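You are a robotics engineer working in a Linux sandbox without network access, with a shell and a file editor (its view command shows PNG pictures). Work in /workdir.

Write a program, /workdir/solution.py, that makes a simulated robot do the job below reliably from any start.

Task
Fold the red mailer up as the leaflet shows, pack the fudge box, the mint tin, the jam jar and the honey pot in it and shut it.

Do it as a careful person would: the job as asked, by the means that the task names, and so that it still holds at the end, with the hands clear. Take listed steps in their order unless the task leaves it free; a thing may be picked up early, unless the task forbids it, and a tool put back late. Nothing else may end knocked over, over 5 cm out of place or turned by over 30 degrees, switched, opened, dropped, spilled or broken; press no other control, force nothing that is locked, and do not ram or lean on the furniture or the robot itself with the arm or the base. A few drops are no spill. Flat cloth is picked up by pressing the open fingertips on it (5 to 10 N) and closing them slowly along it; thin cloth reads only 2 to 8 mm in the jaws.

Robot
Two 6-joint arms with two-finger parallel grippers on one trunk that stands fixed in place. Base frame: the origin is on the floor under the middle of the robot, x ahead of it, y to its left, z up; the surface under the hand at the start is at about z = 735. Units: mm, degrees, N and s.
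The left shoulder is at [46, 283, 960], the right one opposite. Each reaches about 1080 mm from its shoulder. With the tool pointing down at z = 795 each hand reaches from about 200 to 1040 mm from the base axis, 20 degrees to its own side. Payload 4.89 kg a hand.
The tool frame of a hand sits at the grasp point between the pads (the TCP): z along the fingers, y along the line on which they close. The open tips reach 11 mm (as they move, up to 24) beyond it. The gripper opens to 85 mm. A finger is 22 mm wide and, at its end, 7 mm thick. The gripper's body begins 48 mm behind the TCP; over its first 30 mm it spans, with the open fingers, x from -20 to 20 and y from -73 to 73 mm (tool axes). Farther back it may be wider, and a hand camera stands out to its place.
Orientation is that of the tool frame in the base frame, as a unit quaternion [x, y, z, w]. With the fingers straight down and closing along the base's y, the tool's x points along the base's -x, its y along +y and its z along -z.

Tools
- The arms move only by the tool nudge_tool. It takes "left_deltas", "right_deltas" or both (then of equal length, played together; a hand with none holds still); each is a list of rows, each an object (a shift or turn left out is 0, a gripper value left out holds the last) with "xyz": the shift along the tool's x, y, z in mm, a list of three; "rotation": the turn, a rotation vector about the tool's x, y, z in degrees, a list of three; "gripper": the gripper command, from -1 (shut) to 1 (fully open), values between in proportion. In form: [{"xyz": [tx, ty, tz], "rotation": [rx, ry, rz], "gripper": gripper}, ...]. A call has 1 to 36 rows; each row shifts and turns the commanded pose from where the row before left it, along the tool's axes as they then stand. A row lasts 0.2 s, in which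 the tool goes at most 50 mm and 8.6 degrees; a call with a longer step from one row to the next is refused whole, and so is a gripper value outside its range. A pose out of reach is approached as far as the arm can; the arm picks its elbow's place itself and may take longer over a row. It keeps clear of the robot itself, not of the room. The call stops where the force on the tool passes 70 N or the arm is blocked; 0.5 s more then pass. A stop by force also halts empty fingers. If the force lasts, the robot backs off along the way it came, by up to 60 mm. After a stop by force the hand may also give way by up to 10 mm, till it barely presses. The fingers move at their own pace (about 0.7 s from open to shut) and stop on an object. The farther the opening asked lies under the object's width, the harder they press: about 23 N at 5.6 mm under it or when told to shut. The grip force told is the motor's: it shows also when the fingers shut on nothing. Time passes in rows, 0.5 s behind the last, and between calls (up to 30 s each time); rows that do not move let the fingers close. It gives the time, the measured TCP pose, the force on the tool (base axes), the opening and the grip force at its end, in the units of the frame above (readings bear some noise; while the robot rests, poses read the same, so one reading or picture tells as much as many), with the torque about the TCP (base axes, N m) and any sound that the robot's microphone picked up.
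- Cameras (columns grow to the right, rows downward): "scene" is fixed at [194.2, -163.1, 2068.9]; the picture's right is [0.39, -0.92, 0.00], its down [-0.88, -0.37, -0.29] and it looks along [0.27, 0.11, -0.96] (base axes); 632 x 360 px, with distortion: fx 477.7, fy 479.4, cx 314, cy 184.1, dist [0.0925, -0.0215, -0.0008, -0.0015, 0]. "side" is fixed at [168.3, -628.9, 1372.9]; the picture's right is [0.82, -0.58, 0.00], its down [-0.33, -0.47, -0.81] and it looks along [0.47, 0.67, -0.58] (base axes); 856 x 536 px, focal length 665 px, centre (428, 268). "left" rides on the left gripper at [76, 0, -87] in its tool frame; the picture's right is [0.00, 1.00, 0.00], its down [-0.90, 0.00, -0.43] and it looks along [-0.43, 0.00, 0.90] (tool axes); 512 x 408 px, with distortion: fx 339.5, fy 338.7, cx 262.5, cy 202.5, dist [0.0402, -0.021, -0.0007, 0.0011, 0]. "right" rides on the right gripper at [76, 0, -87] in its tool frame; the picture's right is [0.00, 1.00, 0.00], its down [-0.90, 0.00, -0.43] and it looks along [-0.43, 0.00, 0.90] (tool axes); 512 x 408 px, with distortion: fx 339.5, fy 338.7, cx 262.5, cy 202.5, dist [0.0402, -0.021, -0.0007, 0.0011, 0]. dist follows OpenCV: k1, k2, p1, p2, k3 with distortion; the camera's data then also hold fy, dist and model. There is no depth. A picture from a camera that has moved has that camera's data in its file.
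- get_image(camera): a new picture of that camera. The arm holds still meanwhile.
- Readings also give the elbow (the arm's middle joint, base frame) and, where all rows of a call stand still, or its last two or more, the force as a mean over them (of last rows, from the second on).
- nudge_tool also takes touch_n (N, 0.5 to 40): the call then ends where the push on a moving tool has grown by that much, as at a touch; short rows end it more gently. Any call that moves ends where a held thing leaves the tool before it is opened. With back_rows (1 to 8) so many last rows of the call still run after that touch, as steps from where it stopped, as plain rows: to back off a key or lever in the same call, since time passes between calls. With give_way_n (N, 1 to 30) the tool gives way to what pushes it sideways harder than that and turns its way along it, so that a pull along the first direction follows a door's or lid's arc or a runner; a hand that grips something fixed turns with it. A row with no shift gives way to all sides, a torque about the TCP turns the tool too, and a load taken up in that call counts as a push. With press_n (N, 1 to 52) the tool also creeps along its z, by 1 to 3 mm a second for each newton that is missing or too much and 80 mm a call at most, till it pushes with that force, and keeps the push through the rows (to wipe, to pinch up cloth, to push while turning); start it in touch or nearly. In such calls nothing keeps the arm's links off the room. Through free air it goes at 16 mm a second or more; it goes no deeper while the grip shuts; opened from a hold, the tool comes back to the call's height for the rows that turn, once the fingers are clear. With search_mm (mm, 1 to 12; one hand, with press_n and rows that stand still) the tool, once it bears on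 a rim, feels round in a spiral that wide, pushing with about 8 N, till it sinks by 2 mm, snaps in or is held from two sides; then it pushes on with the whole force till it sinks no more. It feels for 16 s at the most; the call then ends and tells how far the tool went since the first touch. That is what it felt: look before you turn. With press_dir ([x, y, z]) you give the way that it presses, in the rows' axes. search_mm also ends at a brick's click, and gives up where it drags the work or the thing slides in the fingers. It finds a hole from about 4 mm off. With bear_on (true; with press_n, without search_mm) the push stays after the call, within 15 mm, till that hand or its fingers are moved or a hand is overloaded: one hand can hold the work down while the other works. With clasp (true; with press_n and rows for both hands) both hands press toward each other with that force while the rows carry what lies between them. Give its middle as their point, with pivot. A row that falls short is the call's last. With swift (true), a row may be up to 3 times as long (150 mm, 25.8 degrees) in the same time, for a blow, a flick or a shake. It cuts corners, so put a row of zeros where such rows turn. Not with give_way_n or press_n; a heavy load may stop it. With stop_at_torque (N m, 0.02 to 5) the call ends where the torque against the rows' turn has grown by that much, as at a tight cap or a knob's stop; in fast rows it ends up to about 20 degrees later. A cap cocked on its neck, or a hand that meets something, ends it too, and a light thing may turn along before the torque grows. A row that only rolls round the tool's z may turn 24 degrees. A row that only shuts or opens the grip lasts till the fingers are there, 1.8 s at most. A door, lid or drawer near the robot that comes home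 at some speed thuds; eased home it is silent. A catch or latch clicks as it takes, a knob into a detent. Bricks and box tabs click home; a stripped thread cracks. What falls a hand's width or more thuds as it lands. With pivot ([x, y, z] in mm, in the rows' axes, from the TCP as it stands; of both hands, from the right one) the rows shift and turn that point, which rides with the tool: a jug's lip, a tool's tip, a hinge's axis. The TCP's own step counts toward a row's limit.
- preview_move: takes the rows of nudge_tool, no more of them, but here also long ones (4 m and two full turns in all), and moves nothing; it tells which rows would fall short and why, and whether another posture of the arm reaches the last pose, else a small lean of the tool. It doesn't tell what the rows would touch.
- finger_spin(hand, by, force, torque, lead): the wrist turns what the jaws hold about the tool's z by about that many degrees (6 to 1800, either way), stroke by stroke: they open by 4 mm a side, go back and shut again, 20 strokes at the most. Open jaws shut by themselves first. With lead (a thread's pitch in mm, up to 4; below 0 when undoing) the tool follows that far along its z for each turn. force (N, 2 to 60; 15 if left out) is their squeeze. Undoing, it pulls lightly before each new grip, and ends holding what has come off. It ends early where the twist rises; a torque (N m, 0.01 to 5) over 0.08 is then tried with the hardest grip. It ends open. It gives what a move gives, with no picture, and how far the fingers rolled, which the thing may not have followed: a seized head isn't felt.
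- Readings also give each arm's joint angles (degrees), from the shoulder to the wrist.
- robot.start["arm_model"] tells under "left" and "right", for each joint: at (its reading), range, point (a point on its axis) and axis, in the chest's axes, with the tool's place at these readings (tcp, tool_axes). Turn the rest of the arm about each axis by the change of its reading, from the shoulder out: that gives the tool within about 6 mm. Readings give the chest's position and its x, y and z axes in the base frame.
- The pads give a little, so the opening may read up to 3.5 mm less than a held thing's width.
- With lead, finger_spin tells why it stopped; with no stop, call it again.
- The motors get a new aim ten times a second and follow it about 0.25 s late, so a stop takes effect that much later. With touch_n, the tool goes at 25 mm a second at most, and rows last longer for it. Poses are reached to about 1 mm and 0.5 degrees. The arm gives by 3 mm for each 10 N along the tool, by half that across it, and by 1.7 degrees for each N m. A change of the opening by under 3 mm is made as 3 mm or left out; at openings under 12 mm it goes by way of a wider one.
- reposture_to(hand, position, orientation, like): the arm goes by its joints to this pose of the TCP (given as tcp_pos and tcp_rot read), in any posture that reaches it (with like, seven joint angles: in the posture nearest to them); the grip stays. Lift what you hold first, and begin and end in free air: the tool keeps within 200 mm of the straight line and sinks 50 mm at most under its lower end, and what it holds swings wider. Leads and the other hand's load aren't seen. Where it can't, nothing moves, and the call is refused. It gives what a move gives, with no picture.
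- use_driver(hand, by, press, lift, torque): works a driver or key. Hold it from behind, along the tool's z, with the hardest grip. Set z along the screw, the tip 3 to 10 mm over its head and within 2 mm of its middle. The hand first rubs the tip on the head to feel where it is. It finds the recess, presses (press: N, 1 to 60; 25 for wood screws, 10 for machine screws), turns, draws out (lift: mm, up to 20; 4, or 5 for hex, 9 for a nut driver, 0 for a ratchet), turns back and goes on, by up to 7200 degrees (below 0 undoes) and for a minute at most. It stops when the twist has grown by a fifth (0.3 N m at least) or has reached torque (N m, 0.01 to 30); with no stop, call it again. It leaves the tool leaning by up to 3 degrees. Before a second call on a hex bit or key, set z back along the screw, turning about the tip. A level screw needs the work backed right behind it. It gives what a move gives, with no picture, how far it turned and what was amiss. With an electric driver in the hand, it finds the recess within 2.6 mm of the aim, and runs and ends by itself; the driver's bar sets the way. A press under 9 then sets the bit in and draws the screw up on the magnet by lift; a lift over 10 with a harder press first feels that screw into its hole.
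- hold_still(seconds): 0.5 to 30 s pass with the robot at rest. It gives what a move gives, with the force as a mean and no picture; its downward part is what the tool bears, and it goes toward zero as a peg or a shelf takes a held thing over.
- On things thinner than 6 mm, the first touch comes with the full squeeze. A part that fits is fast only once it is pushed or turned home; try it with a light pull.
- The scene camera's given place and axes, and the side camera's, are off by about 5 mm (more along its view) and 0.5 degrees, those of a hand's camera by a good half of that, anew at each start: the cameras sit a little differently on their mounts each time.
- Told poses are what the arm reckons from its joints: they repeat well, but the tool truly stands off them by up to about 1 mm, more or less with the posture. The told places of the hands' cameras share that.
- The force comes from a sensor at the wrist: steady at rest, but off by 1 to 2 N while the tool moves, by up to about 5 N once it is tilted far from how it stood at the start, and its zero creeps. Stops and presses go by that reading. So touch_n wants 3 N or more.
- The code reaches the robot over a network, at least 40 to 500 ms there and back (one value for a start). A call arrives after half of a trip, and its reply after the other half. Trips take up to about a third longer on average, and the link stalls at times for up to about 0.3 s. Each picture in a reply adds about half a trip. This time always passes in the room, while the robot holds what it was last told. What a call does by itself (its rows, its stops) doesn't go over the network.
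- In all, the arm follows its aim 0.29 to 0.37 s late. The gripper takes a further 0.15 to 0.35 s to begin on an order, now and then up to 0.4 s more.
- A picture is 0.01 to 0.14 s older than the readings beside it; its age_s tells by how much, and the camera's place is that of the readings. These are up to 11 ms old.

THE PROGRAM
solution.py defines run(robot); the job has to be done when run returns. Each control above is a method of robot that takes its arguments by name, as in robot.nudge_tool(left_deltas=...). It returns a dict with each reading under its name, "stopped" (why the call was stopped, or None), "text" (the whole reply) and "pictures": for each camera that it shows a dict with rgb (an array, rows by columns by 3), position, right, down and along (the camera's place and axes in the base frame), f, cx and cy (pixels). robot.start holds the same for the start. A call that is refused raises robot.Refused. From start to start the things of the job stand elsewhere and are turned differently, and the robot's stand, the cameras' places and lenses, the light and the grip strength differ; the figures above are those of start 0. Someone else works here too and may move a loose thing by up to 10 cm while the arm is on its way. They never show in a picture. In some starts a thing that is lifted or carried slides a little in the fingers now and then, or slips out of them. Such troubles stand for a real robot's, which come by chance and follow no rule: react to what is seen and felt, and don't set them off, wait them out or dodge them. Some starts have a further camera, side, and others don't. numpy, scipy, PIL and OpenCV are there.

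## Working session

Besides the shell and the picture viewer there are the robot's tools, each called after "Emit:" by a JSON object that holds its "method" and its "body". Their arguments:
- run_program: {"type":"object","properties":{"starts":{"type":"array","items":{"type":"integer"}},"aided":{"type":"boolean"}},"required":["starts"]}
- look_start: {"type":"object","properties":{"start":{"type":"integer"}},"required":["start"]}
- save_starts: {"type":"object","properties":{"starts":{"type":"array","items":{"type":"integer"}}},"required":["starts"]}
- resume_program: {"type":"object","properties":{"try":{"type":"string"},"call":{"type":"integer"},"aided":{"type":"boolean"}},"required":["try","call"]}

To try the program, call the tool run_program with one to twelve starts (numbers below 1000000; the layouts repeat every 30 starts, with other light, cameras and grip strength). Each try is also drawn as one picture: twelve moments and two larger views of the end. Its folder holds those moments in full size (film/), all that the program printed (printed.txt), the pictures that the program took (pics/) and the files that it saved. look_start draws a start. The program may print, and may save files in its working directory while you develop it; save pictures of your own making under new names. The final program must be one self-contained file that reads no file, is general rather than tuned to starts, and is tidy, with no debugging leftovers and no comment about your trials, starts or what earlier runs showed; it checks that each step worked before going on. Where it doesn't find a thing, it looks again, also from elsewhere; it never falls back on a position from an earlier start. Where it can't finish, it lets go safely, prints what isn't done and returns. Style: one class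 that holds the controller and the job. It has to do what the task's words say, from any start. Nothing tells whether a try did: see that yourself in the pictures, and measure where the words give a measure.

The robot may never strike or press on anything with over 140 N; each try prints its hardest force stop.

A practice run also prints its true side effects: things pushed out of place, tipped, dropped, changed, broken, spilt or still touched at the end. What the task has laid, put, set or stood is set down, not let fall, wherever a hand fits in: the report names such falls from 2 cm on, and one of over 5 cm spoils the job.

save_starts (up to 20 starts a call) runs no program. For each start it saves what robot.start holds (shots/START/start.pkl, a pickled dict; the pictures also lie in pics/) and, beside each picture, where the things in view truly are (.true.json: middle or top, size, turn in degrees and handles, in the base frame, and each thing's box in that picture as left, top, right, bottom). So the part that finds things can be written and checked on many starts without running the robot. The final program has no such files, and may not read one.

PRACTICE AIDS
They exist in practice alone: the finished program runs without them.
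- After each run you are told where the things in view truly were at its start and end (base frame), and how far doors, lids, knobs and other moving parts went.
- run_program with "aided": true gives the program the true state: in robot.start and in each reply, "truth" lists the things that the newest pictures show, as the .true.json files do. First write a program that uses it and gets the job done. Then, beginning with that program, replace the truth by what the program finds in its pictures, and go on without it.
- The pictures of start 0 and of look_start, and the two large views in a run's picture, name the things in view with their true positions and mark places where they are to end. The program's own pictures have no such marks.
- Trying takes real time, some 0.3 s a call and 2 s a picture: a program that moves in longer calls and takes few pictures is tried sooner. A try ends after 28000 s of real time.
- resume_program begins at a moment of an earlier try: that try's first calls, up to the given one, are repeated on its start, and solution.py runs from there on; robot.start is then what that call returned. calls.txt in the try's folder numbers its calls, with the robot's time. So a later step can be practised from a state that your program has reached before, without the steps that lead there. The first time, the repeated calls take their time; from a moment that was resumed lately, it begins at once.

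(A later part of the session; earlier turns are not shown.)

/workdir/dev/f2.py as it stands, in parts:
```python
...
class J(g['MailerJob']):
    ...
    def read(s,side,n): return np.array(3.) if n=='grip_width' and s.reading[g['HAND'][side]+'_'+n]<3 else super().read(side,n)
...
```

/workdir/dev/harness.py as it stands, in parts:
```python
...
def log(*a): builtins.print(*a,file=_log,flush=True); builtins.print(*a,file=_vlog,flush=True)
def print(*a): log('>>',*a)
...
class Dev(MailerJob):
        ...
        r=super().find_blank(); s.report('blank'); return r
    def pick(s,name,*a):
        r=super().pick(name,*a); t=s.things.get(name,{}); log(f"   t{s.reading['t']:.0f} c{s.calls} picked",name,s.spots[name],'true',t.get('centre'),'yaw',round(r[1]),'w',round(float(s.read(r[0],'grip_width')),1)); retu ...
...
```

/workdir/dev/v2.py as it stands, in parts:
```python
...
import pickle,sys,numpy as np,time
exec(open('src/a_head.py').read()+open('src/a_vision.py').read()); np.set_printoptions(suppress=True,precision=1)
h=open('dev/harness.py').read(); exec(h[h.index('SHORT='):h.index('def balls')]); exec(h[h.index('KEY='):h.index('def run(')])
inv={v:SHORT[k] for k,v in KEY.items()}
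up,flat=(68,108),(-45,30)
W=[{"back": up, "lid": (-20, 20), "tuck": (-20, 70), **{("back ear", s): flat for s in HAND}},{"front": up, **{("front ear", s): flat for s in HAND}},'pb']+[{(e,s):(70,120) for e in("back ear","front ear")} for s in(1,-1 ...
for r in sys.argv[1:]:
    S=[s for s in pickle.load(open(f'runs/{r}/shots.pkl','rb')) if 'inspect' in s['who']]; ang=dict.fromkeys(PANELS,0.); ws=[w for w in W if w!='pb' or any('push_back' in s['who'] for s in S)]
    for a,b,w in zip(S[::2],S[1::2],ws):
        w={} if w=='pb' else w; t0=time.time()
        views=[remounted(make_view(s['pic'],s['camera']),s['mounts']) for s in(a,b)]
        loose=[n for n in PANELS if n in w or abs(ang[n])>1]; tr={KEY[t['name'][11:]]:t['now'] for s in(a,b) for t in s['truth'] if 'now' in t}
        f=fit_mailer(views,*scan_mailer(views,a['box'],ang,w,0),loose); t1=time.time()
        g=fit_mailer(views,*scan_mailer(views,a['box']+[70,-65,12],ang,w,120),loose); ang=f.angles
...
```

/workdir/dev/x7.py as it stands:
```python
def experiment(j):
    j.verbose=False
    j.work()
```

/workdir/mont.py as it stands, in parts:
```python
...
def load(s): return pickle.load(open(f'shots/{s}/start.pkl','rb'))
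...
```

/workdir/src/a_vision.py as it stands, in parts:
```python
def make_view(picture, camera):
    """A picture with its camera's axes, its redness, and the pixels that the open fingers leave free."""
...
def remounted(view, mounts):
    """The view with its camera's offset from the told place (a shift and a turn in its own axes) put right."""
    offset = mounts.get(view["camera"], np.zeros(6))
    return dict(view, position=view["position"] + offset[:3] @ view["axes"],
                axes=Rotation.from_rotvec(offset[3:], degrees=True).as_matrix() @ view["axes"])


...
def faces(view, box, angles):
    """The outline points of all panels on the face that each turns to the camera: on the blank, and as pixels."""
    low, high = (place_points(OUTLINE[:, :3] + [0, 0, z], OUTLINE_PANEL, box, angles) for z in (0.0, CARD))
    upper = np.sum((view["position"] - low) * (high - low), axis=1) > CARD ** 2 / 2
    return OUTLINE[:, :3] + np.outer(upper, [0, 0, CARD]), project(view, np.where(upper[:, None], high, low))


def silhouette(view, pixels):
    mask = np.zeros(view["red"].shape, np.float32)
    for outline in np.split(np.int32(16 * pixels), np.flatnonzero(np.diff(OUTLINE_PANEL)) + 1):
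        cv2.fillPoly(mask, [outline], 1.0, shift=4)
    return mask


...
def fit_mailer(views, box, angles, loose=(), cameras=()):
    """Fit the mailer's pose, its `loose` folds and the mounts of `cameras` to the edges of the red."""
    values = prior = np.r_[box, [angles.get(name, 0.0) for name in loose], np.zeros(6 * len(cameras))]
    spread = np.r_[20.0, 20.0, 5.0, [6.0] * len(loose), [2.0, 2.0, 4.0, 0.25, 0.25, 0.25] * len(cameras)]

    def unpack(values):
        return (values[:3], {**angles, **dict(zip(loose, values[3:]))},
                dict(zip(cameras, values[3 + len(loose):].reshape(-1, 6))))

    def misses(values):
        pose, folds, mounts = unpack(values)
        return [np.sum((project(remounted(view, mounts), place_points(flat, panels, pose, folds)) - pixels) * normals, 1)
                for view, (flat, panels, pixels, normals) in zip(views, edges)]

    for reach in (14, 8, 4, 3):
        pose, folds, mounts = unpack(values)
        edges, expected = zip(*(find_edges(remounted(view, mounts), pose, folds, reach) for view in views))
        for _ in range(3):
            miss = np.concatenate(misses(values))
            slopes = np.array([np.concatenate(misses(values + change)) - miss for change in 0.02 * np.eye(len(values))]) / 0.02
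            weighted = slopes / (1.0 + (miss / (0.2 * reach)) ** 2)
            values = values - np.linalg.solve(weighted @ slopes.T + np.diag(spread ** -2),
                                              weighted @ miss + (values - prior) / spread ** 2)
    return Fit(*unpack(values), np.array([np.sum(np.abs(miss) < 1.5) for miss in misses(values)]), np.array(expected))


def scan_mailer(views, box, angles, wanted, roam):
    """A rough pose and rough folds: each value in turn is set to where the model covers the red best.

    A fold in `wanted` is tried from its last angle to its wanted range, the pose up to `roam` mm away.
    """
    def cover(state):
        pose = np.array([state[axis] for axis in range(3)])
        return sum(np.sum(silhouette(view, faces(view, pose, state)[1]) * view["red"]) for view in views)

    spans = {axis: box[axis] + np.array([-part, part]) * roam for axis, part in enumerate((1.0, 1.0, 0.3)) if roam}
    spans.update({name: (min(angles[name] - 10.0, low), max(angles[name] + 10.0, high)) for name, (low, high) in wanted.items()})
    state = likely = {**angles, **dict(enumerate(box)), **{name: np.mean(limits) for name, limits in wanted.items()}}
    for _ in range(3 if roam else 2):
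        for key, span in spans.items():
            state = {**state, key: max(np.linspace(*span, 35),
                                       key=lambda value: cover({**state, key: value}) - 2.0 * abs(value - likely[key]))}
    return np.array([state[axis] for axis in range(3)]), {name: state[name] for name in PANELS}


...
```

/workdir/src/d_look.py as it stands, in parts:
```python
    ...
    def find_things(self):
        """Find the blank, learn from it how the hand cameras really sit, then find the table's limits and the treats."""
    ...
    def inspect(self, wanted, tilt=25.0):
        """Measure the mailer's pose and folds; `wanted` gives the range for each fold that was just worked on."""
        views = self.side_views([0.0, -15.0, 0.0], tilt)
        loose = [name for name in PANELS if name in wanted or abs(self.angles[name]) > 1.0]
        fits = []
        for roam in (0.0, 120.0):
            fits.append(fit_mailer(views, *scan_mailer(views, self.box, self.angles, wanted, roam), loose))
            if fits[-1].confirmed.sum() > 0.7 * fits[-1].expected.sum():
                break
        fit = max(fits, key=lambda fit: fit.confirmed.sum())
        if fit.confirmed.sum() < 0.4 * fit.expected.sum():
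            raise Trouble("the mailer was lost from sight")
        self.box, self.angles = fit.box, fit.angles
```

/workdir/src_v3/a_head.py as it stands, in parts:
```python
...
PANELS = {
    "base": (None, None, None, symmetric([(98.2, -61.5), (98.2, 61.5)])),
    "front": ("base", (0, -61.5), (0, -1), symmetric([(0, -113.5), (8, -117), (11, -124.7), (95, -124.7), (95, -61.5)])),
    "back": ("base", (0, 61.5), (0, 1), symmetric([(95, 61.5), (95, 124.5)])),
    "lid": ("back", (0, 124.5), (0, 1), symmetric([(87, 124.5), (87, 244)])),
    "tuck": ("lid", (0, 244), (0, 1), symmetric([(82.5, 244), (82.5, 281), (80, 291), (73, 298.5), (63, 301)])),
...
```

View /workdir/v0.png

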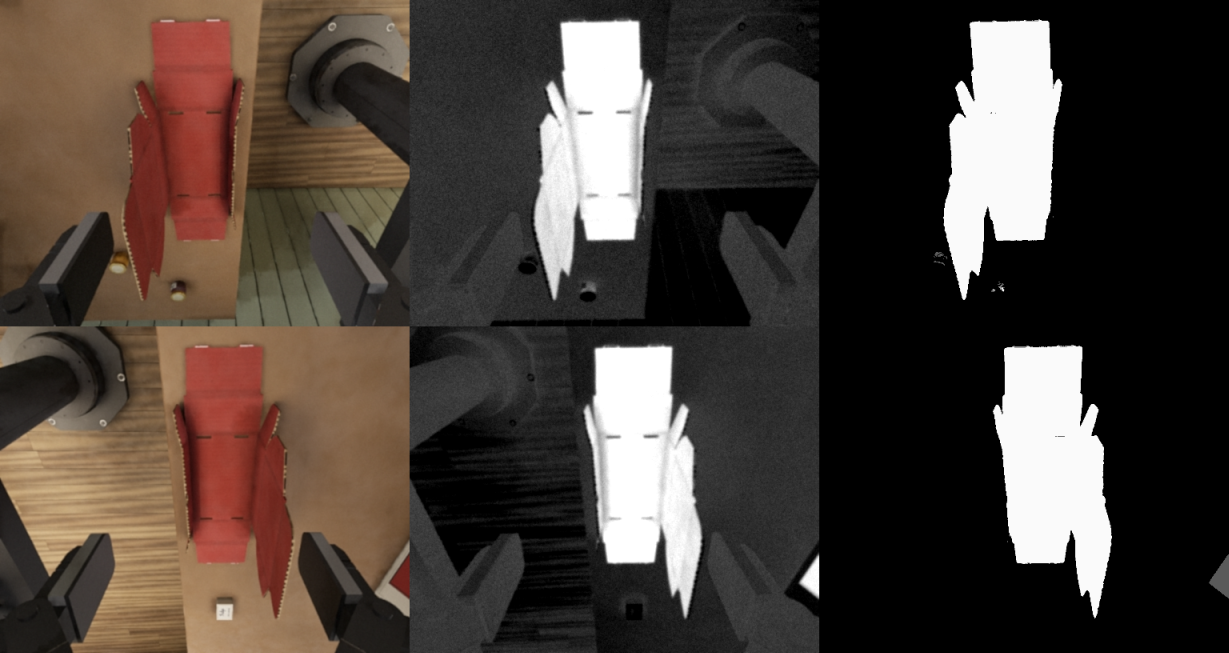

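```bash
cd /workdir && python3 - <<'EOF'
def sub(path, old, new):
    t=open(path).read(); assert t.count(old)==1,(path,old); open(path,'w').write(t.replace(old,new))
V='src/a_vision.py'
sub(V,'enumerate((1.0, 1.0, 0.3)) if roam}','enumerate((1.0, 1.0, 0.3))}')
sub(V,'range(3 if roam else 2)','range(3)')
sub('src/d_look.py','for roam in (0.0, 120.0):','for roam in (18.0, 120.0):')
sub('src/d_look.py','> 0.7 * fits[-1].expected.sum()','> 0.8 * fits[-1].expected.sum()')
t=open('dev/v2.py').read(); a=t.index("        f=fit_mailer(views")
t=t[:a]+'''        fs=[]
        for roam in(18,120):
            fs.append(fit_mailer(views,*scan_mailer(views,a['box'],ang,w,roam),loose))
            if fs[-1].confirmed.sum()>.8*fs[-1].expected.sum(): break
        f=max(fs,key=lambda f:f.confirmed.sum()); ang=f.angles; m=[t for s in(a,b) for t in s['truth'] if t['name']=='red mailer'][0]
        e=f.box-np.r_[m['centre'][:2],m['yaw']]; bad=[f"{inv[k]}={ang[k]:.0f}"+(f"/{tr[k]:.0f}" if k in tr else '') for k in w if not w[k][0]+4<ang[k]<w[k][1]-4]
        out.append(f"{np.abs(e).max():.1f}({f.confirmed.sum()/f.expected.sum():.2f}){'*'*(len(fs)-1)}{' '.join(bad)}")
    print(r,' '.join(out),flush=True)
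'''
t=t.replace("    for a,b,w in zip","    out=[]\n    for a,b,w in zip").replace('{"lid":(84,96),','{"lid":(80,125),')
open('dev/v2.py','w').write(t)
EOF
python3 dev/v2.py 061_start33 061_start59 061_start35 061_start48 061_start43 061_start40 061_start55 060_start0 060_start1 060_start7 | cut -c1-220
```

```text
061_start33 0.2(0.98) 0.6(0.98) 0.5(0.97) 0.7(0.95) 1.2(0.95) 0.7(0.95) 0.8(0.96) 0.3(0.96) 0.6(0.95) 0.3(0.98)
061_start59 0.7(0.99) 1.1(0.98) 0.7(0.97) 0.9(0.96) 0.8(0.96) 0.6(0.95) 0.8(0.94) 1.0(0.95) 0.7(0.94) 1.4(0.97)
061_start35 1.2(0.99) 0.8(0.97) 0.9(0.98) 0.6(0.96) 0.6(0.96) 0.7(0.98) 0.7(0.98) 0.8(0.97) 0.5(0.97) 0.5(0.92)
061_start48 1.1(0.98) 1.2(0.98) 1.6(0.98) 1.5(0.97) 1.6(0.94) 2.0(0.92) 1.0(0.97) 1.3(0.97) 1.4(0.97) 1.7(0.96) 2.1(0.99)
061_start43 0.5(0.98) 0.4(0.98) 0.5(0.98) 0.2(0.96) 0.5(0.97) 0.6(0.97) 0.8(0.96) 0.7(0.96) 1.1(0.95) 0.7(0.97)
061_start40 1.1(0.99) 0.9(0.98) 0.7(0.98) 0.9(0.97) 0.5(0.98) 0.5(0.97) 1.6(0.95) 0.7(0.95) 0.5(0.95) 1.0(0.94)
061_start55 1.4(0.99) 1.0(0.97) 0.8(0.98) 0.7(0.96) 1.0(0.95) 1.2(0.95) 1.2(0.96) 1.2(0.97) 1.0(0.97) 0.5(0.96) 0.9(0.87)LID=54 TUCK=51
060_start0 0.6(0.98) 0.6(0.99) 0.8(0.98) 0.5(0.96) 0.8(0.71)* 0.7(0.90) 0.7(0.94) 0.3(0.98) 0.8(0.97) 0.5(0.98)
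060_start1 0.3(0.89) 0.6(0.97) 0.2(0.84) 0.5(0.97) 0.6(0.95) 0.8(0.87) 0.4(0.95) 0.9(0.97) 0.5(0.98) 0.6(0.97) 0.4(0.98)
060_start7 0.3(0.96) 0.9(0.99) 0.8(0.98) 0.7(0.96)rBE=7/97 0.7(0.94) 0.8(0.92) 0.4(0.96) 0.4(0.89) 1.0(0.97) 0.5(0.99) 0.4(0.98)
```

```bash
cd /workdir && cat > /tmp/e7.py <<'EOF'
import pickle,sys,numpy as np,glob,json
exec(open('src/a_head.py').read()+open('src/a_vision.py').read()); np.set_printoptions(suppress=True,precision=1,linewidth=200)
S=[s for s in pickle.load(open(f'runs/060_start7/shots.pkl','rb')) if 'inspect' in s['who']]
a,b=S[6:8]; views=[remounted(make_view(s['pic'],s['camera']),s['mounts']) for s in(a,b)]; n=S[8]
print(a['box'],n['box'],{k:round(v) for k,v in n['angles'].items() if abs(v)>2})
def cover(box,ang): return sum(np.sum(silhouette(v,faces(v,box,ang)[1])*v['red']) for v in views)
A=dict(n['angles']); A['back ear',1]=97; c0=cover(n['box'],A)
print([(e,int(cover(n['box'],{**A,('back ear',1):e})-c0)) for e in range(-30,121,10)])
ims=[]
for v in views:
    im=np.uint8(v['rgb'][:,:,::-1]).copy(); px=faces(v,n['box'],A)[1]
    for p in px: cv2.circle(im,tuple(int(x) for x in p),0,(0,255,0),1)
    ims.append(im)
cv2.imwrite('v0.png',np.hstack(ims))
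EOF
python3 /tmp/e7.py
```

```text
[511.1   2.8 -88.9] [511.7   2.7 -88.9] {'front': 81, 'back': 89, 'lid': 109, 'tuck': 29, ('front ear', 1): 95, ('back ear', 1): 89}
[(-30, -162), (-20, -193), (-10, -190), (0, -67), (10, -23), (20, 10), (30, 12), (40, 15), (50, 8), (60, 9), (70, 5), (80, 4), (90, 0), (100, -4), (110, -3), (120, -9)]
```

View /workdir/v0.png

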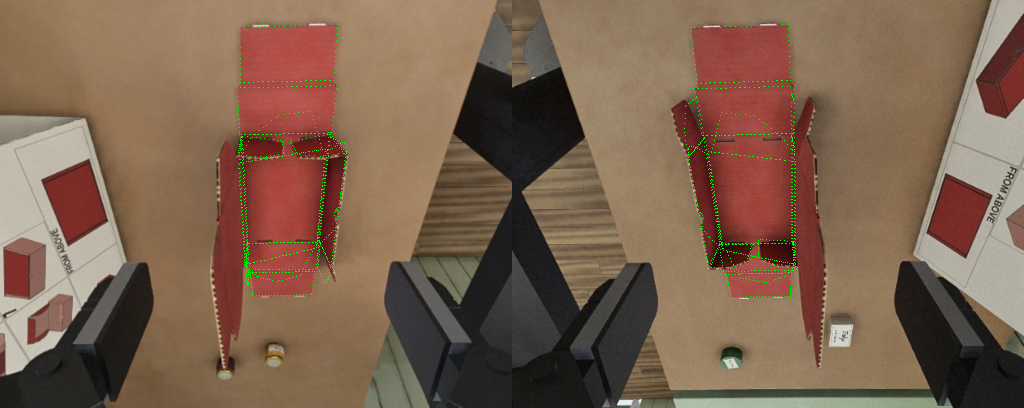

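```bash
cd /workdir && python3 - <<'EOF'
def sub(path, old, new):
    t=open(path).read(); assert t.count(old)==1,(path,old); open(path,'w').write(t.replace(old,new))
sub('src/d_look.py','''        loose = [name for name in PANELS if name in wanted''','''        wanted = {**{wall: (self.angles[wall],) * 2 for wall in ("back", "front")}, **wanted}
        loose = [name for name in PANELS if name in wanted''')
sub('dev/v2.py',"scan_mailer(views,a['box'],ang,w,roam)","scan_mailer(views,a['box'],ang,{**{k:(ang[k],)*2 for k in('back','front')},**w},roam)")
sub('dev/harness.py',"    def pick(s,name,*a):","    def find_things(s):\n        super().find_things(); log('   table',s.edge,s.end,s.leaflet-s.edge,{n[:4]:p[:2].round().tolist() for n,p in s.spots.items()})\n    def pick(s,name,*a):")
EOF
python3 dev/v2.py 061_start48 061_start55 060_start0 060_start1 060_start7 | cut -c1-220; python3 build.py dev/x7.py
```

```text
061_start48 1.1(0.98) 1.2(0.98) 1.6(0.98) 1.5(0.97) 1.6(0.93) 2.0(0.92) 1.0(0.97) 1.2(0.97) 1.4(0.98) 1.7(0.96) 2.0(0.93)
061_start55 1.3(0.99) 1.0(0.97) 0.8(0.98) 0.7(0.95) 1.0(0.95) 1.2(0.95) 1.2(0.97) 1.1(0.97) 1.0(0.97) 0.5(0.96) 0.9(0.87)LID=54 TUCK=51
060_start0 0.6(0.98) 0.6(0.99) 0.8(0.98) 0.5(0.96) 0.5(0.74)* 0.7(0.88) 0.7(0.93) 0.3(0.98) 0.8(0.96) 0.5(0.99)
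060_start1 0.3(0.88) 0.6(0.98) 0.3(0.98) 0.5(0.97) 0.6(0.95) 0.8(0.81) 0.6(0.90) 0.9(0.81) 0.5(0.98) 0.6(0.98) 0.6(0.98)
060_start7 0.3(0.96) 0.9(0.98) 0.8(0.98) 0.6(0.98) 0.7(0.95) 0.8(0.92) 0.6(0.97) 0.5(0.90) 1.0(0.97) 0.6(0.98) 0.4(0.99)
```

Emit:
{"method": "run_program", "body": {"starts": [85,86,64,77,81,88,62,72,75,79,82,84], "aided": true}}

```text
start 85: the program ran to its end; ended at 332 s after 153 calls; force stops 2, the hardest at 100 N; side effects: none; picture: runs/063_start85/film.png
truly, at the start (base frame, mm): red mailer middle [426.0, -87.0, 736.0], turned -104.0 degrees; fudge box middle [613.0, -439.0, 746.0], turned 48.0 degrees; red mailer inside top [430.0, -87.0, 738.0], turned -104.0 degrees; mint tin middle [496.0, -323.0, 747.0], turned 178.0 degrees; jam jar middle [363.0, 159.0, 753.0], turned 170.0 degrees; honey pot middle [412.0, 335.0, 753.0], turned -172.0 degrees; red mailer left inner wall middle [474.0, 107.0, 736.0], turned to 0.0 degrees (shut 90.0, open 0.0); red mailer left lid wing middle [632.0, -24.0, 736.0], turned to 0.0 degrees (shut 90.0, open 0.0); red mailer left back ear middle [544.0, 10.0, 736.0], turned to 0.0 degrees (shut 90.0, open 0.0); red mailer right lid wing middle [580.0, -238.0, 736.0], turned to 0.0 degrees (shut 90.0, open 0.0); red mailer left wall top middle [465.0, 74.0, 736.0], turned to 0.0 degrees (shut 90.0, open 0.0); leaflet middle [892.0, -45.0, 868.0], turned -85.0 degrees; red mailer left outer wall middle [457.0, 40.0, 736.0], turned to 0.0 degrees (shut 90.0, open 0.0); red mailer right back ear middle [486.0, -227.0, 736.0], turned to 0.0 degrees (shut 90.0, open 0.0); red mailer tuck flap middle [690.0, -152.0, 736.0], turned to -0.0 degrees (shut 90.0, open 0.0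); red mailer right inner wall middle [378.0, -280.0, 736.0], turned to 0.0 degrees (shut 90.0, open 0.0)
truly, at the end (base frame, mm): red mailer middle [421.0, -350.0, 736.0], turned -141.0 degrees; fudge box middle [611.0, -471.0, 746.0], turned 90.0 degrees; red mailer inside top [423.0, -353.0, 738.0], turned -141.0 degrees; mint tin middle [491.0, -471.0, 747.0], turned 178.0 degrees; jam jar middle [538.0, 340.0, 753.0], turned 170.0 degrees; honey pot middle [412.0, 335.0, 753.0], turned -172.0 degrees; red mailer tuck flap middle [449.0, -384.0, 946.0], turned to 4.0 degrees (shut 90.0, open 0.0); red mailer lid middle [454.0, -391.0, 859.0], turned to 1.5 degrees (shut 90.0, open 0.0); red mailer left lid wing middle [540.0, -322.0, 860.0], turned to 1.0 degrees (shut 90.0, open 0.0); red mailer right lid wing middle [368.0, -460.0, 860.0], turned to 1.5 degrees (shut 90.0, open 0.0); red mailer back wall middle [458.0, -396.0, 768.0], turned to 93.1 degrees (shut 90.0, open 0.0); red mailer left back ear middle [560.0, -334.0, 767.0], turned to -33.7 degrees (shut 90.0, open 0.0); red mailer right back ear middle [376.0, -482.0, 767.0], turned to -33.8 degrees (shut 90.0, open 0.0); red mailer left outer wall middle [522.0, -268.0, 736.0], turned to -0.0 degrees (shut 90.0, open 0.0); red mailer front wall middle [363.0, -278.0, 737.0], turned to 0.0 degrees (shut 90.0, open 0.0); red mailer left wall top middle [549.0, -246.0, 737.0], turned to 0.0 degrees (shut 90.0, open 0.0)
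truly, parts that move: red mailer left inner wall turns from 90 (shut) to 0 (open) degrees: 0 at the start, 0 to 1 on the way, 0.5 at the end; red mailer left lid wing turns from 90 (shut) to 0 (open) degrees: 0 at the start, 0 to 1.2 on the way, 1 at the end; red mailer left back ear turns from 90 (shut) to 0 (open) degrees: 0 at the start, -71.5 to 0.2 on the way, -33.7 at the end; red mailer right lid wing turns from 90 (shut) to 0 (open) degrees: 0 at the start, 0 to 2.3 on the way, 1.5 at the end; red mailer left wall top turns from 90 (shut) to 0 (open) degrees: 0 at the start, -0.6 to 0.4 on the way, 0 at the end; red mailer left outer wall turns from 90 (shut) to 0 (open) degrees: 0 at the start, -1.5 to 0.3 on the way, -0 at the end; red mailer right back ear turns from 90 (shut) to 0 (open) degrees: 0 at the start, -71.5 to 0.1 on the way, -33.8 at the end; red mailer tuck flap turns from 90 (shut) to 0 (open) degrees: -0 at the start, -23.7 to 89.4 on the way, 4 at the end

start 86: the program ran to its end; ended at 944 s after 358 calls; force stops 0; side effects: none; picture: runs/063_start86/film.png
truly, at the start (base frame, mm): red mailer middle [703.0, 75.0, 736.0], turned 21.0 degrees; fudge box middle [806.0, -176.0, 746.0], turned 130.0 degrees; red mailer inside top [702.0, 79.0, 738.0], turned 21.0 degrees; mint tin middle [698.0, -155.0, 747.0], turned 165.0 degrees; jam jar middle [827.0, 285.0, 753.0], turned -62.0 degrees; honey pot middle [694.0, 442.0, 753.0], turned 55.0 degrees; red mailer left front ear middle [622.0, -55.0, 736.0], turned to -0.0 degrees (shut 90.0, open 0.0); red mailer tuck flap middle [605.0, 329.0, 736.0], turned to -0.0 degrees (shut 90.0, open 0.0); red mailer left inner wall middle [517.0, 3.0, 736.0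], turned to 0.0 degrees (shut 90.0, open 0.0); red mailer left wall top middle [549.0, 16.0, 736.0], turned to 0.0 degrees (shut 90.0, open 0.0); red mailer left outer wall middle [582.0, 28.0, 736.0], turned to 0.0 degrees (shut 90.0, open 0.0); red mailer lid middle [637.0, 247.0, 736.0], turned to -0.0 degrees (shut 90.0, open 0.0); red mailer right lid wing middle [739.0, 288.0, 736.0], turned to 0.0 degrees (shut 90.0, open 0.0); red mailer front wall middle [737.0, -11.0, 736.0], turned to 0.0 degrees (shut 90.0, open 0.0); red mailer left lid wing middle [533.0, 208.0, 736.0], turned to 0.0 degrees (shut 90.0, open 0.0); red mailer back wall middle [670.0, 162.0, 736.0], turned to -0.0 degrees (shut 90.0, open 0.0)
truly, at the end (base frame, mm): red mailer middle [587.0, -55.0, 736.0], turned -90.0 degrees; fudge box middle [559.0, -71.0, 749.0], turned 90.0 degrees; red mailer inside top [591.0, -55.0, 738.0], turned -90.0 degrees; mint tin middle [615.0, -29.0, 750.0], turned 165.0 degrees; jam jar middle [616.0, -90.0, 756.0], turned -63.0 degrees; honey pot middle [564.0, -9.0, 756.0], turned 54.0 degrees; red mailer left wall top middle [587.0, 41.0, 800.0], turned to 82.7 degrees (shut 90.0, open 0.0); red mailer right wall top middle [586.0, -150.0, 800.0], turned to 81.5 degrees (shut 90.0, open 0.0); red mailer left outer wall middle [587.0, 44.0, 768.0], turned to 89.6 degrees (shut 90.0, open 0.0); red mailer right outer wall middle [586.0, -153.0, 768.0], turned to 89.6 degrees (shut 90.0, open 0.0); red mailer left front ear middle [553.0, 41.0, 767.0], turned to 89.6 degrees (shut 90.0, open 0.0); red mailer left inner wall middle [587.0, 37.0, 769.0], turned to 96.6 degrees (shut 90.0, open 0.0); red mailer left lid wing middle [588.0, 31.0, 774.0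], turned to 92.6 degrees (shut 90.0, open 0.0); red mailer right front ear middle [552.0, -149.0, 767.0], turned to 89.7 degrees (shut 90.0, open 0.0); red mailer right inner wall middle [586.0, -146.0, 769.0], turned to 97.8 degrees (shut 90.0, open 0.0); red mailer left back ear middle [621.0, 40.0, 766.0], turned to 89.6 degrees (shut 90.0, open 0.0)
truly, parts that move: red mailer left front ear turns from 90 (shut) to 0 (open) degrees: -0 at the start, -31.2 to 168.5 on the way, 89.6 at the end; red mailer tuck flap turns from 90 (shut) to 0 (open) degrees: -0 at the start, -22.2 to 112.4 on the way, 88.6 at the end; red mailer left inner wall turns from 90 (shut) to 0 (open) degrees: 0 at the start, 0 to 139.5 on the way, 96.6 at the end; red mailer left wall top turns from 90 (shut) to 0 (open) degrees: 0 at the start, -0.6 to 84.9 on the way, 82.7 at the end; red mailer left outer wall turns from 90 (shut) to 0 (open) degrees: 0 at the start, -2.6 to 90.5 on the way, 89.6 at the end; red mailer lid turns from 90 (shut) to 0 (open) degrees: -0 at the start, -19.7 to 91.1 on the way, 91 at the end; red mailer right lid wing turns from 90 (shut) to 0 (open) degrees: 0 at the start, 0 to 158.6 on the way, 92.2 at the end; red mailer front wall turns from 90 (shut) to 0 (open) degrees: 0 at the start, 0 to 149.3 on the way, 89.2 at the end

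start 64: the program ran to its end; ended at 867 s after 347 calls; force stops 0; side effects: none; picture: runs/063_start64/film.png
truly, at the start (base frame, mm): red mailer middle [673.0, -16.0, 736.0], turned 59.0 degrees; fudge box middle [474.0, -446.0, 746.0], turned -54.0 degrees; red mailer inside top [670.0, -14.0, 738.0], turned 59.0 degrees; mint tin middle [690.0, -382.0, 747.0], turned 31.0 degrees; jam jar middle [433.0, 235.0, 753.0], turned -135.0 degrees; honey pot middle [533.0, 309.0, 753.0], turned -152.0 degrees; red mailer left inner wall middle [572.0, -188.0, 736.0], turned to 0.0 degrees (shut 90.0, open 0.0); red mailer left wall top middle [589.0, -158.0, 736.0], turned to 0.0 degrees (shut 90.0, open 0.0); red mailer left outer wall middle [607.0, -128.0, 736.0], turned to 0.0 degrees (shut 90.0, open 0.0); red mailer left front ear middle [690.0, -168.0, 736.0], turned to -0.0 degrees (shut 90.0, open 0.0); red mailer right back ear middle [656.0, 136.0, 736.0], turned to 0.0 degrees (shut 90.0, open 0.0); red mailer left back ear middle [532.0, -75.0, 736.0], turned to 0.0 degrees (shut 90.0, open 0.0); red mailer right lid wing middle [569.0, 173.0, 736.0], turned to 0.0 degrees (shut 90.0, open 0.0); red mailer right inner wall middle [774.0, 155.0, 736.0], turned to 0.0 degrees (shut 90.0, open 0.0); red mailer right wall top middle [757.0, 126.0, 736.0], turned to 0.0 degrees (shut 90.0, open 0.0); red mailer right outer wall middle [739.0, 96.0, 736.0], turned to 0.0 degrees (shut 90.0, open 0.0)
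truly, at the end (base frame, mm): red mailer middle [518.0, -12.0, 736.0], turned -91.0 degrees; fudge box middle [491.0, -27.0, 749.0], turned -91.0 degrees; red mailer inside top [522.0, -12.0, 738.0], turned -91.0 degrees; mint tin middle [546.0, 14.0, 750.0], turned 30.0 degrees; jam jar middle [545.0, -48.0, 756.0], turned -136.0 degrees; honey pot middle [495.0, 33.0, 756.0], turned -153.0 degrees; red mailer left wall top middle [519.0, 83.0, 799.0], turned to 91.8 degrees (shut 90.0, open 0.0); red mailer right wall top middle [516.0, -108.0, 800.0], turned to 86.8 degrees (shut 90.0, open 0.0); red mailer left outer wall middle [519.0, 86.0, 768.0], turned to 89.6 degrees (shut 90.0, open 0.0); red mailer right outer wall middle [516.0, -111.0, 768.0], turned to 89.6 degrees (shut 90.0, open 0.0); red mailer left front ear middle [484.0, 83.0, 767.0], turned to 89.5 degrees (shut 90.0, open 0.0); red mailer right front ear middle [482.0, -107.0, 767.0], turned to 89.7 degrees (shut 90.0, open 0.0); red mailer left inner wall middle [519.0, 79.0, 768.0], turned to 87.5 degrees (shut 90.0, open 0.0); red mailer right inner wall middle [516.0, -104.0, 769.0], turned to 92.5 degrees (shut 90.0, open 0.0); red mailer left lid wing middle [519.0, 73.0, 774.0], turned to 93.0 degrees (shut 90.0, open 0.0); red mailer right lid wing middle [517.0, -98.0, 774.0], turned to 93.2 degrees (shut 90.0, open 0.0)
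truly, parts that move: red mailer left inner wall turns from 90 (shut) to 0 (open) degrees: 0 at the start, 0 to 139.7 on the way, 87.5 at the end; red mailer left wall top turns from 90 (shut) to 0 (open) degrees: 0 at the start, -0.6 to 94.2 on the way, 91.8 at the end; red mailer left outer wall turns from 90 (shut) to 0 (open) degrees: 0 at the start, -0.5 to 90.5 on the way, 89.6 at the end; red mailer left front ear turns from 90 (shut) to 0 (open) degrees: -0 at the start, -35.3 to 169.5 on the way, 89.5 at the end; red mailer right back ear turns from 90 (shut) to 0 (open) degrees: 0 at the start, -52.7 to 164.2 on the way, 89.6 at the end; red mailer left back ear turns from 90 (shut) to 0 (open) degrees: 0 at the start, -52.7 to 164.2 on the way, 89.5 at the end; red mailer right lid wing turns from 90 (shut) to 0 (open) degrees: 0 at the start, 0 to 160.6 on the way, 93.2 at the end; red mailer right inner wall turns from 90 (shut) to 0 (open) degrees: 0 at the start, 0 to 138.8 on the way, 92.5 at the end

start 77: the program ran to its end; ended at 848 s after 351 calls; force stops 0; side effects: none; picture: runs/063_start77/film.png
truly, at the start (base frame, mm): red mailer middle [484.0, -23.0, 736.0], turned -86.0 degrees; fudge box middle [400.0, -291.0, 746.0], turned 69.0 degrees; red mailer inside top [488.0, -23.0, 738.0], turned -86.0 degrees; mint tin middle [447.0, -458.0, 747.0], turned 38.0 degrees; jam jar middle [398.0, 224.0, 753.0], turned -23.0 degrees; honey pot middle [472.0, 334.0, 753.0], turned -60.0 degrees; red mailer left back ear middle [568.0, 105.0, 736.0], turned to 0.0 degrees (shut 90.0, open 0.0); red mailer left inner wall middle [472.0, 176.0, 736.0], turned to 0.0 degrees (shut 90.0, open 0.0); red mailer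 left lid wing middle [663.0, 99.0, 736.0], turned to 0.0 degrees (shut 90.0, open 0.0); red mailer left wall top middle [474.0, 142.0, 736.0], turned to 0.0 degrees (shut 90.0, open 0.0); red mailer left outer wall middle [476.0, 107.0, 736.0], turned to 0.0 degrees (shut 90.0, open 0.0); red mailer right lid wing middle [676.0, -122.0, 736.0], turned to 0.0 degrees (shut 90.0, open 0.0); red mailer right back ear middle [583.0, -139.0, 736.0], turned to 0.0 degrees (shut 90.0, open 0.0); red mailer back wall middle [577.0, -17.0, 736.0], turned to -0.0 degrees (shut 90.0, open 0.0); red mailer right inner wall middle [497.0, -222.0, 736.0], turned to 0.0 degrees (shut 90.0, open 0.0); red mailer lid middle [668.0, -11.0, 736.0], turned to -0.0 degrees (shut 90.0, open 0.0)
truly, at the end (base frame, mm): red mailer middle [518.0, -1.0, 736.0], turned -90.0 degrees; fudge box middle [492.0, -17.0, 749.0], turned 90.0 degrees; red mailer inside top [522.0, -1.0, 738.0], turned -90.0 degrees; mint tin middle [550.0, 25.0, 750.0], turned -37.0 degrees; jam jar middle [548.0, -37.0, 756.0], turned -23.0 degrees; honey pot middle [494.0, 46.0, 756.0], turned -60.0 degrees; red mailer left wall top middle [518.0, 94.0, 799.0], turned to 91.7 degrees (shut 90.0, open 0.0); red mailer right wall top middle [518.0, -96.0, 800.0], turned to 86.3 degrees (shut 90.0, open 0.0); red mailer left outer wall middle [518.0, 97.0, 768.0], turned to 89.6 degrees (shut 90.0, open 0.0); red mailer left front ear middle [484.0, 94.0, 767.0], turned to 89.5 degrees (shut 90.0, open 0.0); red mailer right outer wall middle [518.0, -100.0, 768.0], turned to 89.6 degrees (shut 90.0, open 0.0); red mailer left inner wall middle [518.0, 90.0, 768.0], turned to 87.7 degrees (shut 90.0, open 0.0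); red mailer left lid wing middle [519.0, 85.0, 774.0], turned to 92.5 degrees (shut 90.0, open 0.0); red mailer right front ear middle [484.0, -96.0, 767.0], turned to 89.6 degrees (shut 90.0, open 0.0); red mailer left back ear middle [552.0, 94.0, 766.0], turned to 89.6 degrees (shut 90.0, open 0.0); red mailer right inner wall middle [518.0, -92.0, 769.0], turned to 93.0 degrees (shut 90.0, open 0.0)
truly, parts that move: red mailer left back ear turns from 90 (shut) to 0 (open) degrees: 0 at the start, -46 to 163.8 on the way, 89.6 at the end; red mailer left inner wall turns from 90 (shut) to 0 (open) degrees: 0 at the start, 0 to 139 on the way, 87.7 at the end; red mailer left lid wing turns from 90 (shut) to 0 (open) degrees: 0 at the start, -1.5 to 159.6 on the way, 92.5 at the end; red mailer left wall top turns from 90 (shut) to 0 (open) degrees: 0 at the start, -0.6 to 94.1 on the way, 91.7 at the end; red mailer left outer wall turns from 90 (shut) to 0 (open) degrees: 0 at the start, -1.6 to 90.6 on the way, 89.6 at the end; red mailer right lid wing turns from 90 (shut) to 0 (open) degrees: 0 at the start, 0 to 160.1 on the way, 92.7 at the end; red mailer right back ear turns from 90 (shut) to 0 (open) degrees: 0 at the start, -46 to 164.8 on the way, 89.6 at the end; red mailer back wall turns from 90 (shut) to 0 (open) degrees: -0 at the start, -0.1 to 153.1 on the way, 91 at the end

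start 81: the program ran to its end; ended at 865 s after 376 calls; force stops 0; side effects: none; picture: runs/063_start81/film.png
truly, at the start (base frame, mm): red mailer middle [573.0, -71.0, 736.0], turned -68.0 degrees; fudge box middle [490.0, -489.0, 746.0], turned 176.0 degrees; red mailer inside top [576.0, -69.0, 738.0], turned -68.0 degrees; mint tin middle [567.0, -407.0, 747.0], turned 17.0 degrees; jam jar middle [426.0, 145.0, 753.0], turned -131.0 degrees; honey pot middle [536.0, 182.0, 753.0], turned 145.0 degrees; red mailer right inner wall middle [646.0, -256.0, 736.0], turned to 0.0 degrees (shut 90.0, open 0.0); red mailer right wall top middle [633.0, -224.0, 736.0], turned to 0.0 degrees (shut 90.0, open 0.0); red mailer right outer wall middle [620.0, -191.0, 736.0], turned to 0.0 degrees (shut 90.0, open 0.0); red mailer right front ear middle [532.0, -218.0, 737.0], turned to -0.0 degrees (shut 90.0, open 0.0); red mailer right back ear middle [703.0, -151.0, 736.0], turned to 0.0 degrees (shut 90.0, open 0.0); red mailer left wall top middle [512.0, 83.0, 736.0], turned to -0.0 degrees (shut 90.0, open 0.0); red mailer left outer wall middle [525.0, 50.0, 736.0], turned to -0.0 degrees (shut 90.0, open 0.0); red mailer left back ear middle [613.0, 77.0, 736.0], turned to 0.0 degrees (shut 90.0, open 0.0); red mailer left inner wall middle [500.0, 115.0, 736.0], turned to -0.0 degrees (shut 90.0, open 0.0); red mailer left front ear middle [442.0, 10.0, 737.0], turned to -0.0 degrees (shut 90.0, open 0.0)
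truly, at the end (base frame, mm): red mailer middle [503.0, -66.0, 736.0], turned -90.0 degrees; fudge box middle [476.0, -82.0, 749.0], turned -90.0 degrees; red mailer inside top [507.0, -66.0, 738.0], turned -90.0 degrees; mint tin middle [530.0, -41.0, 750.0], turned 11.0 degrees; jam jar middle [532.0, -102.0, 756.0], turned -133.0 degrees; honey pot middle [480.0, -21.0, 756.0], turned 145.0 degrees; red mailer left wall top middle [503.0, 29.0, 800.0], turned to 85.9 degrees (shut 90.0, open 0.0); red mailer right wall top middle [503.0, -161.0, 800.0], turned to 89.5 degrees (shut 90.0, open 0.0); red mailer left outer wall middle [503.0, 33.0, 768.0], turned to 89.6 degrees (shut 90.0, open 0.0); red mailer right outer wall middle [503.0, -165.0, 768.0], turned to 89.6 degrees (shut 90.0, open 0.0); red mailer left front ear middle [469.0, 29.0, 767.0], turned to 89.5 degrees (shut 90.0, open 0.0); red mailer left inner wall middle [503.0, 25.0, 769.0], turned to 93.4 degrees (shut 90.0, open 0.0); red mailer left lid wing middle [504.0, 20.0, 774.0], turned to 91.4 degrees (shut 90.0, open 0.0); red mailer right inner wall middle [503.0, -157.0, 769.0], turned to 89.9 degrees (shut 90.0, open 0.0); red mailer right lid wing middle [503.0, -153.0, 774.0], turned to 91.1 degrees (shut 90.0, open 0.0); red mailer left back ear middle [537.0, 29.0, 766.0], turned to 89.6 degrees (shut 90.0, open 0.0)
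truly, parts that move: red mailer right inner wall turns from 90 (shut) to 0 (open) degrees: 0 at the start, 0 to 138.2 on the way, 89.9 at the end; red mailer right wall top turns from 90 (shut) to 0 (open) degrees: 0 at the start, 0 to 91.6 on the way, 89.5 at the end; red mailer right outer wall turns from 90 (shut) to 0 (open) degrees: 0 at the start, -0.1 to 90.5 on the way, 89.6 at the end; red mailer right front ear turns from 90 (shut) to 0 (open) degrees: -0 at the start, -38.4 to 169.8 on the way, 89.6 at the end; red mailer right back ear turns from 90 (shut) to 0 (open) degrees: 0 at the start, -43.3 to 164.4 on the way, 89.6 at the end; red mailer left wall top turns from 90 (shut) to 0 (open) degrees: -0 at the start, -0.7 to 88.5 on the way, 85.9 at the end; red mailer left outer wall turns from 90 (shut) to 0 (open) degrees: -0 at the start, -0.5 to 90.5 on the way, 89.6 at the end; red mailer left back ear turns from 90 (shut) to 0 (open) degrees: 0 at the start, -43.3 to 164.3 on the way, 89.6 at the end

start 88: the program ran to its end; ended at 899 s after 385 calls; force stops 0; side effects: none; picture: runs/063_start88/film.png
truly, at the start (base frame, mm): red mailer middle [606.0, -190.0, 736.0], turned -26.0 degrees; fudge box middle [450.0, -344.0, 746.0], turned -132.0 degrees; red mailer inside top [608.0, -186.0, 738.0], turned -26.0 degrees; mint tin middle [625.0, -449.0, 747.0], turned 60.0 degrees; jam jar middle [403.0, 90.0, 753.0], turned -121.0 degrees; honey pot middle [584.0, 137.0, 753.0], turned -116.0 degrees; red mailer left lid wing middle [588.0, 25.0, 736.0], turned to 0.0 degrees (shut 90.0, open 0.0); red mailer right front ear middle [675.0, -326.0, 736.0], turned to -0.0 degrees (shut 90.0, open 0.0);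 red mailer front wall middle [565.0, -273.0, 736.0], turned to 0.0 degrees (shut 90.0, open 0.0); red mailer left back ear middle [536.0, -54.0, 736.0], turned to 0.0 degrees (shut 90.0, open 0.0); red mailer tuck flap middle [726.0, 55.0, 736.0], turned to -0.0 degrees (shut 90.0, open 0.0); red mailer lid middle [687.0, -24.0, 736.0], turned to -0.0 degrees (shut 90.0, open 0.0); red mailer back wall middle [647.0, -106.0, 736.0], turned to -0.0 degrees (shut 90.0, open 0.0); red mailer left front ear middle [456.0, -218.0, 736.0], turned to -0.0 degrees (shut 90.0, open 0.0); red mailer left wall top middle [458.0, -117.0, 736.0], turned to 0.0 degrees (shut 90.0, open 0.0); red mailer left inner wall middle [427.0, -102.0, 736.0], turned to 0.0 degrees (shut 90.0, open 0.0)
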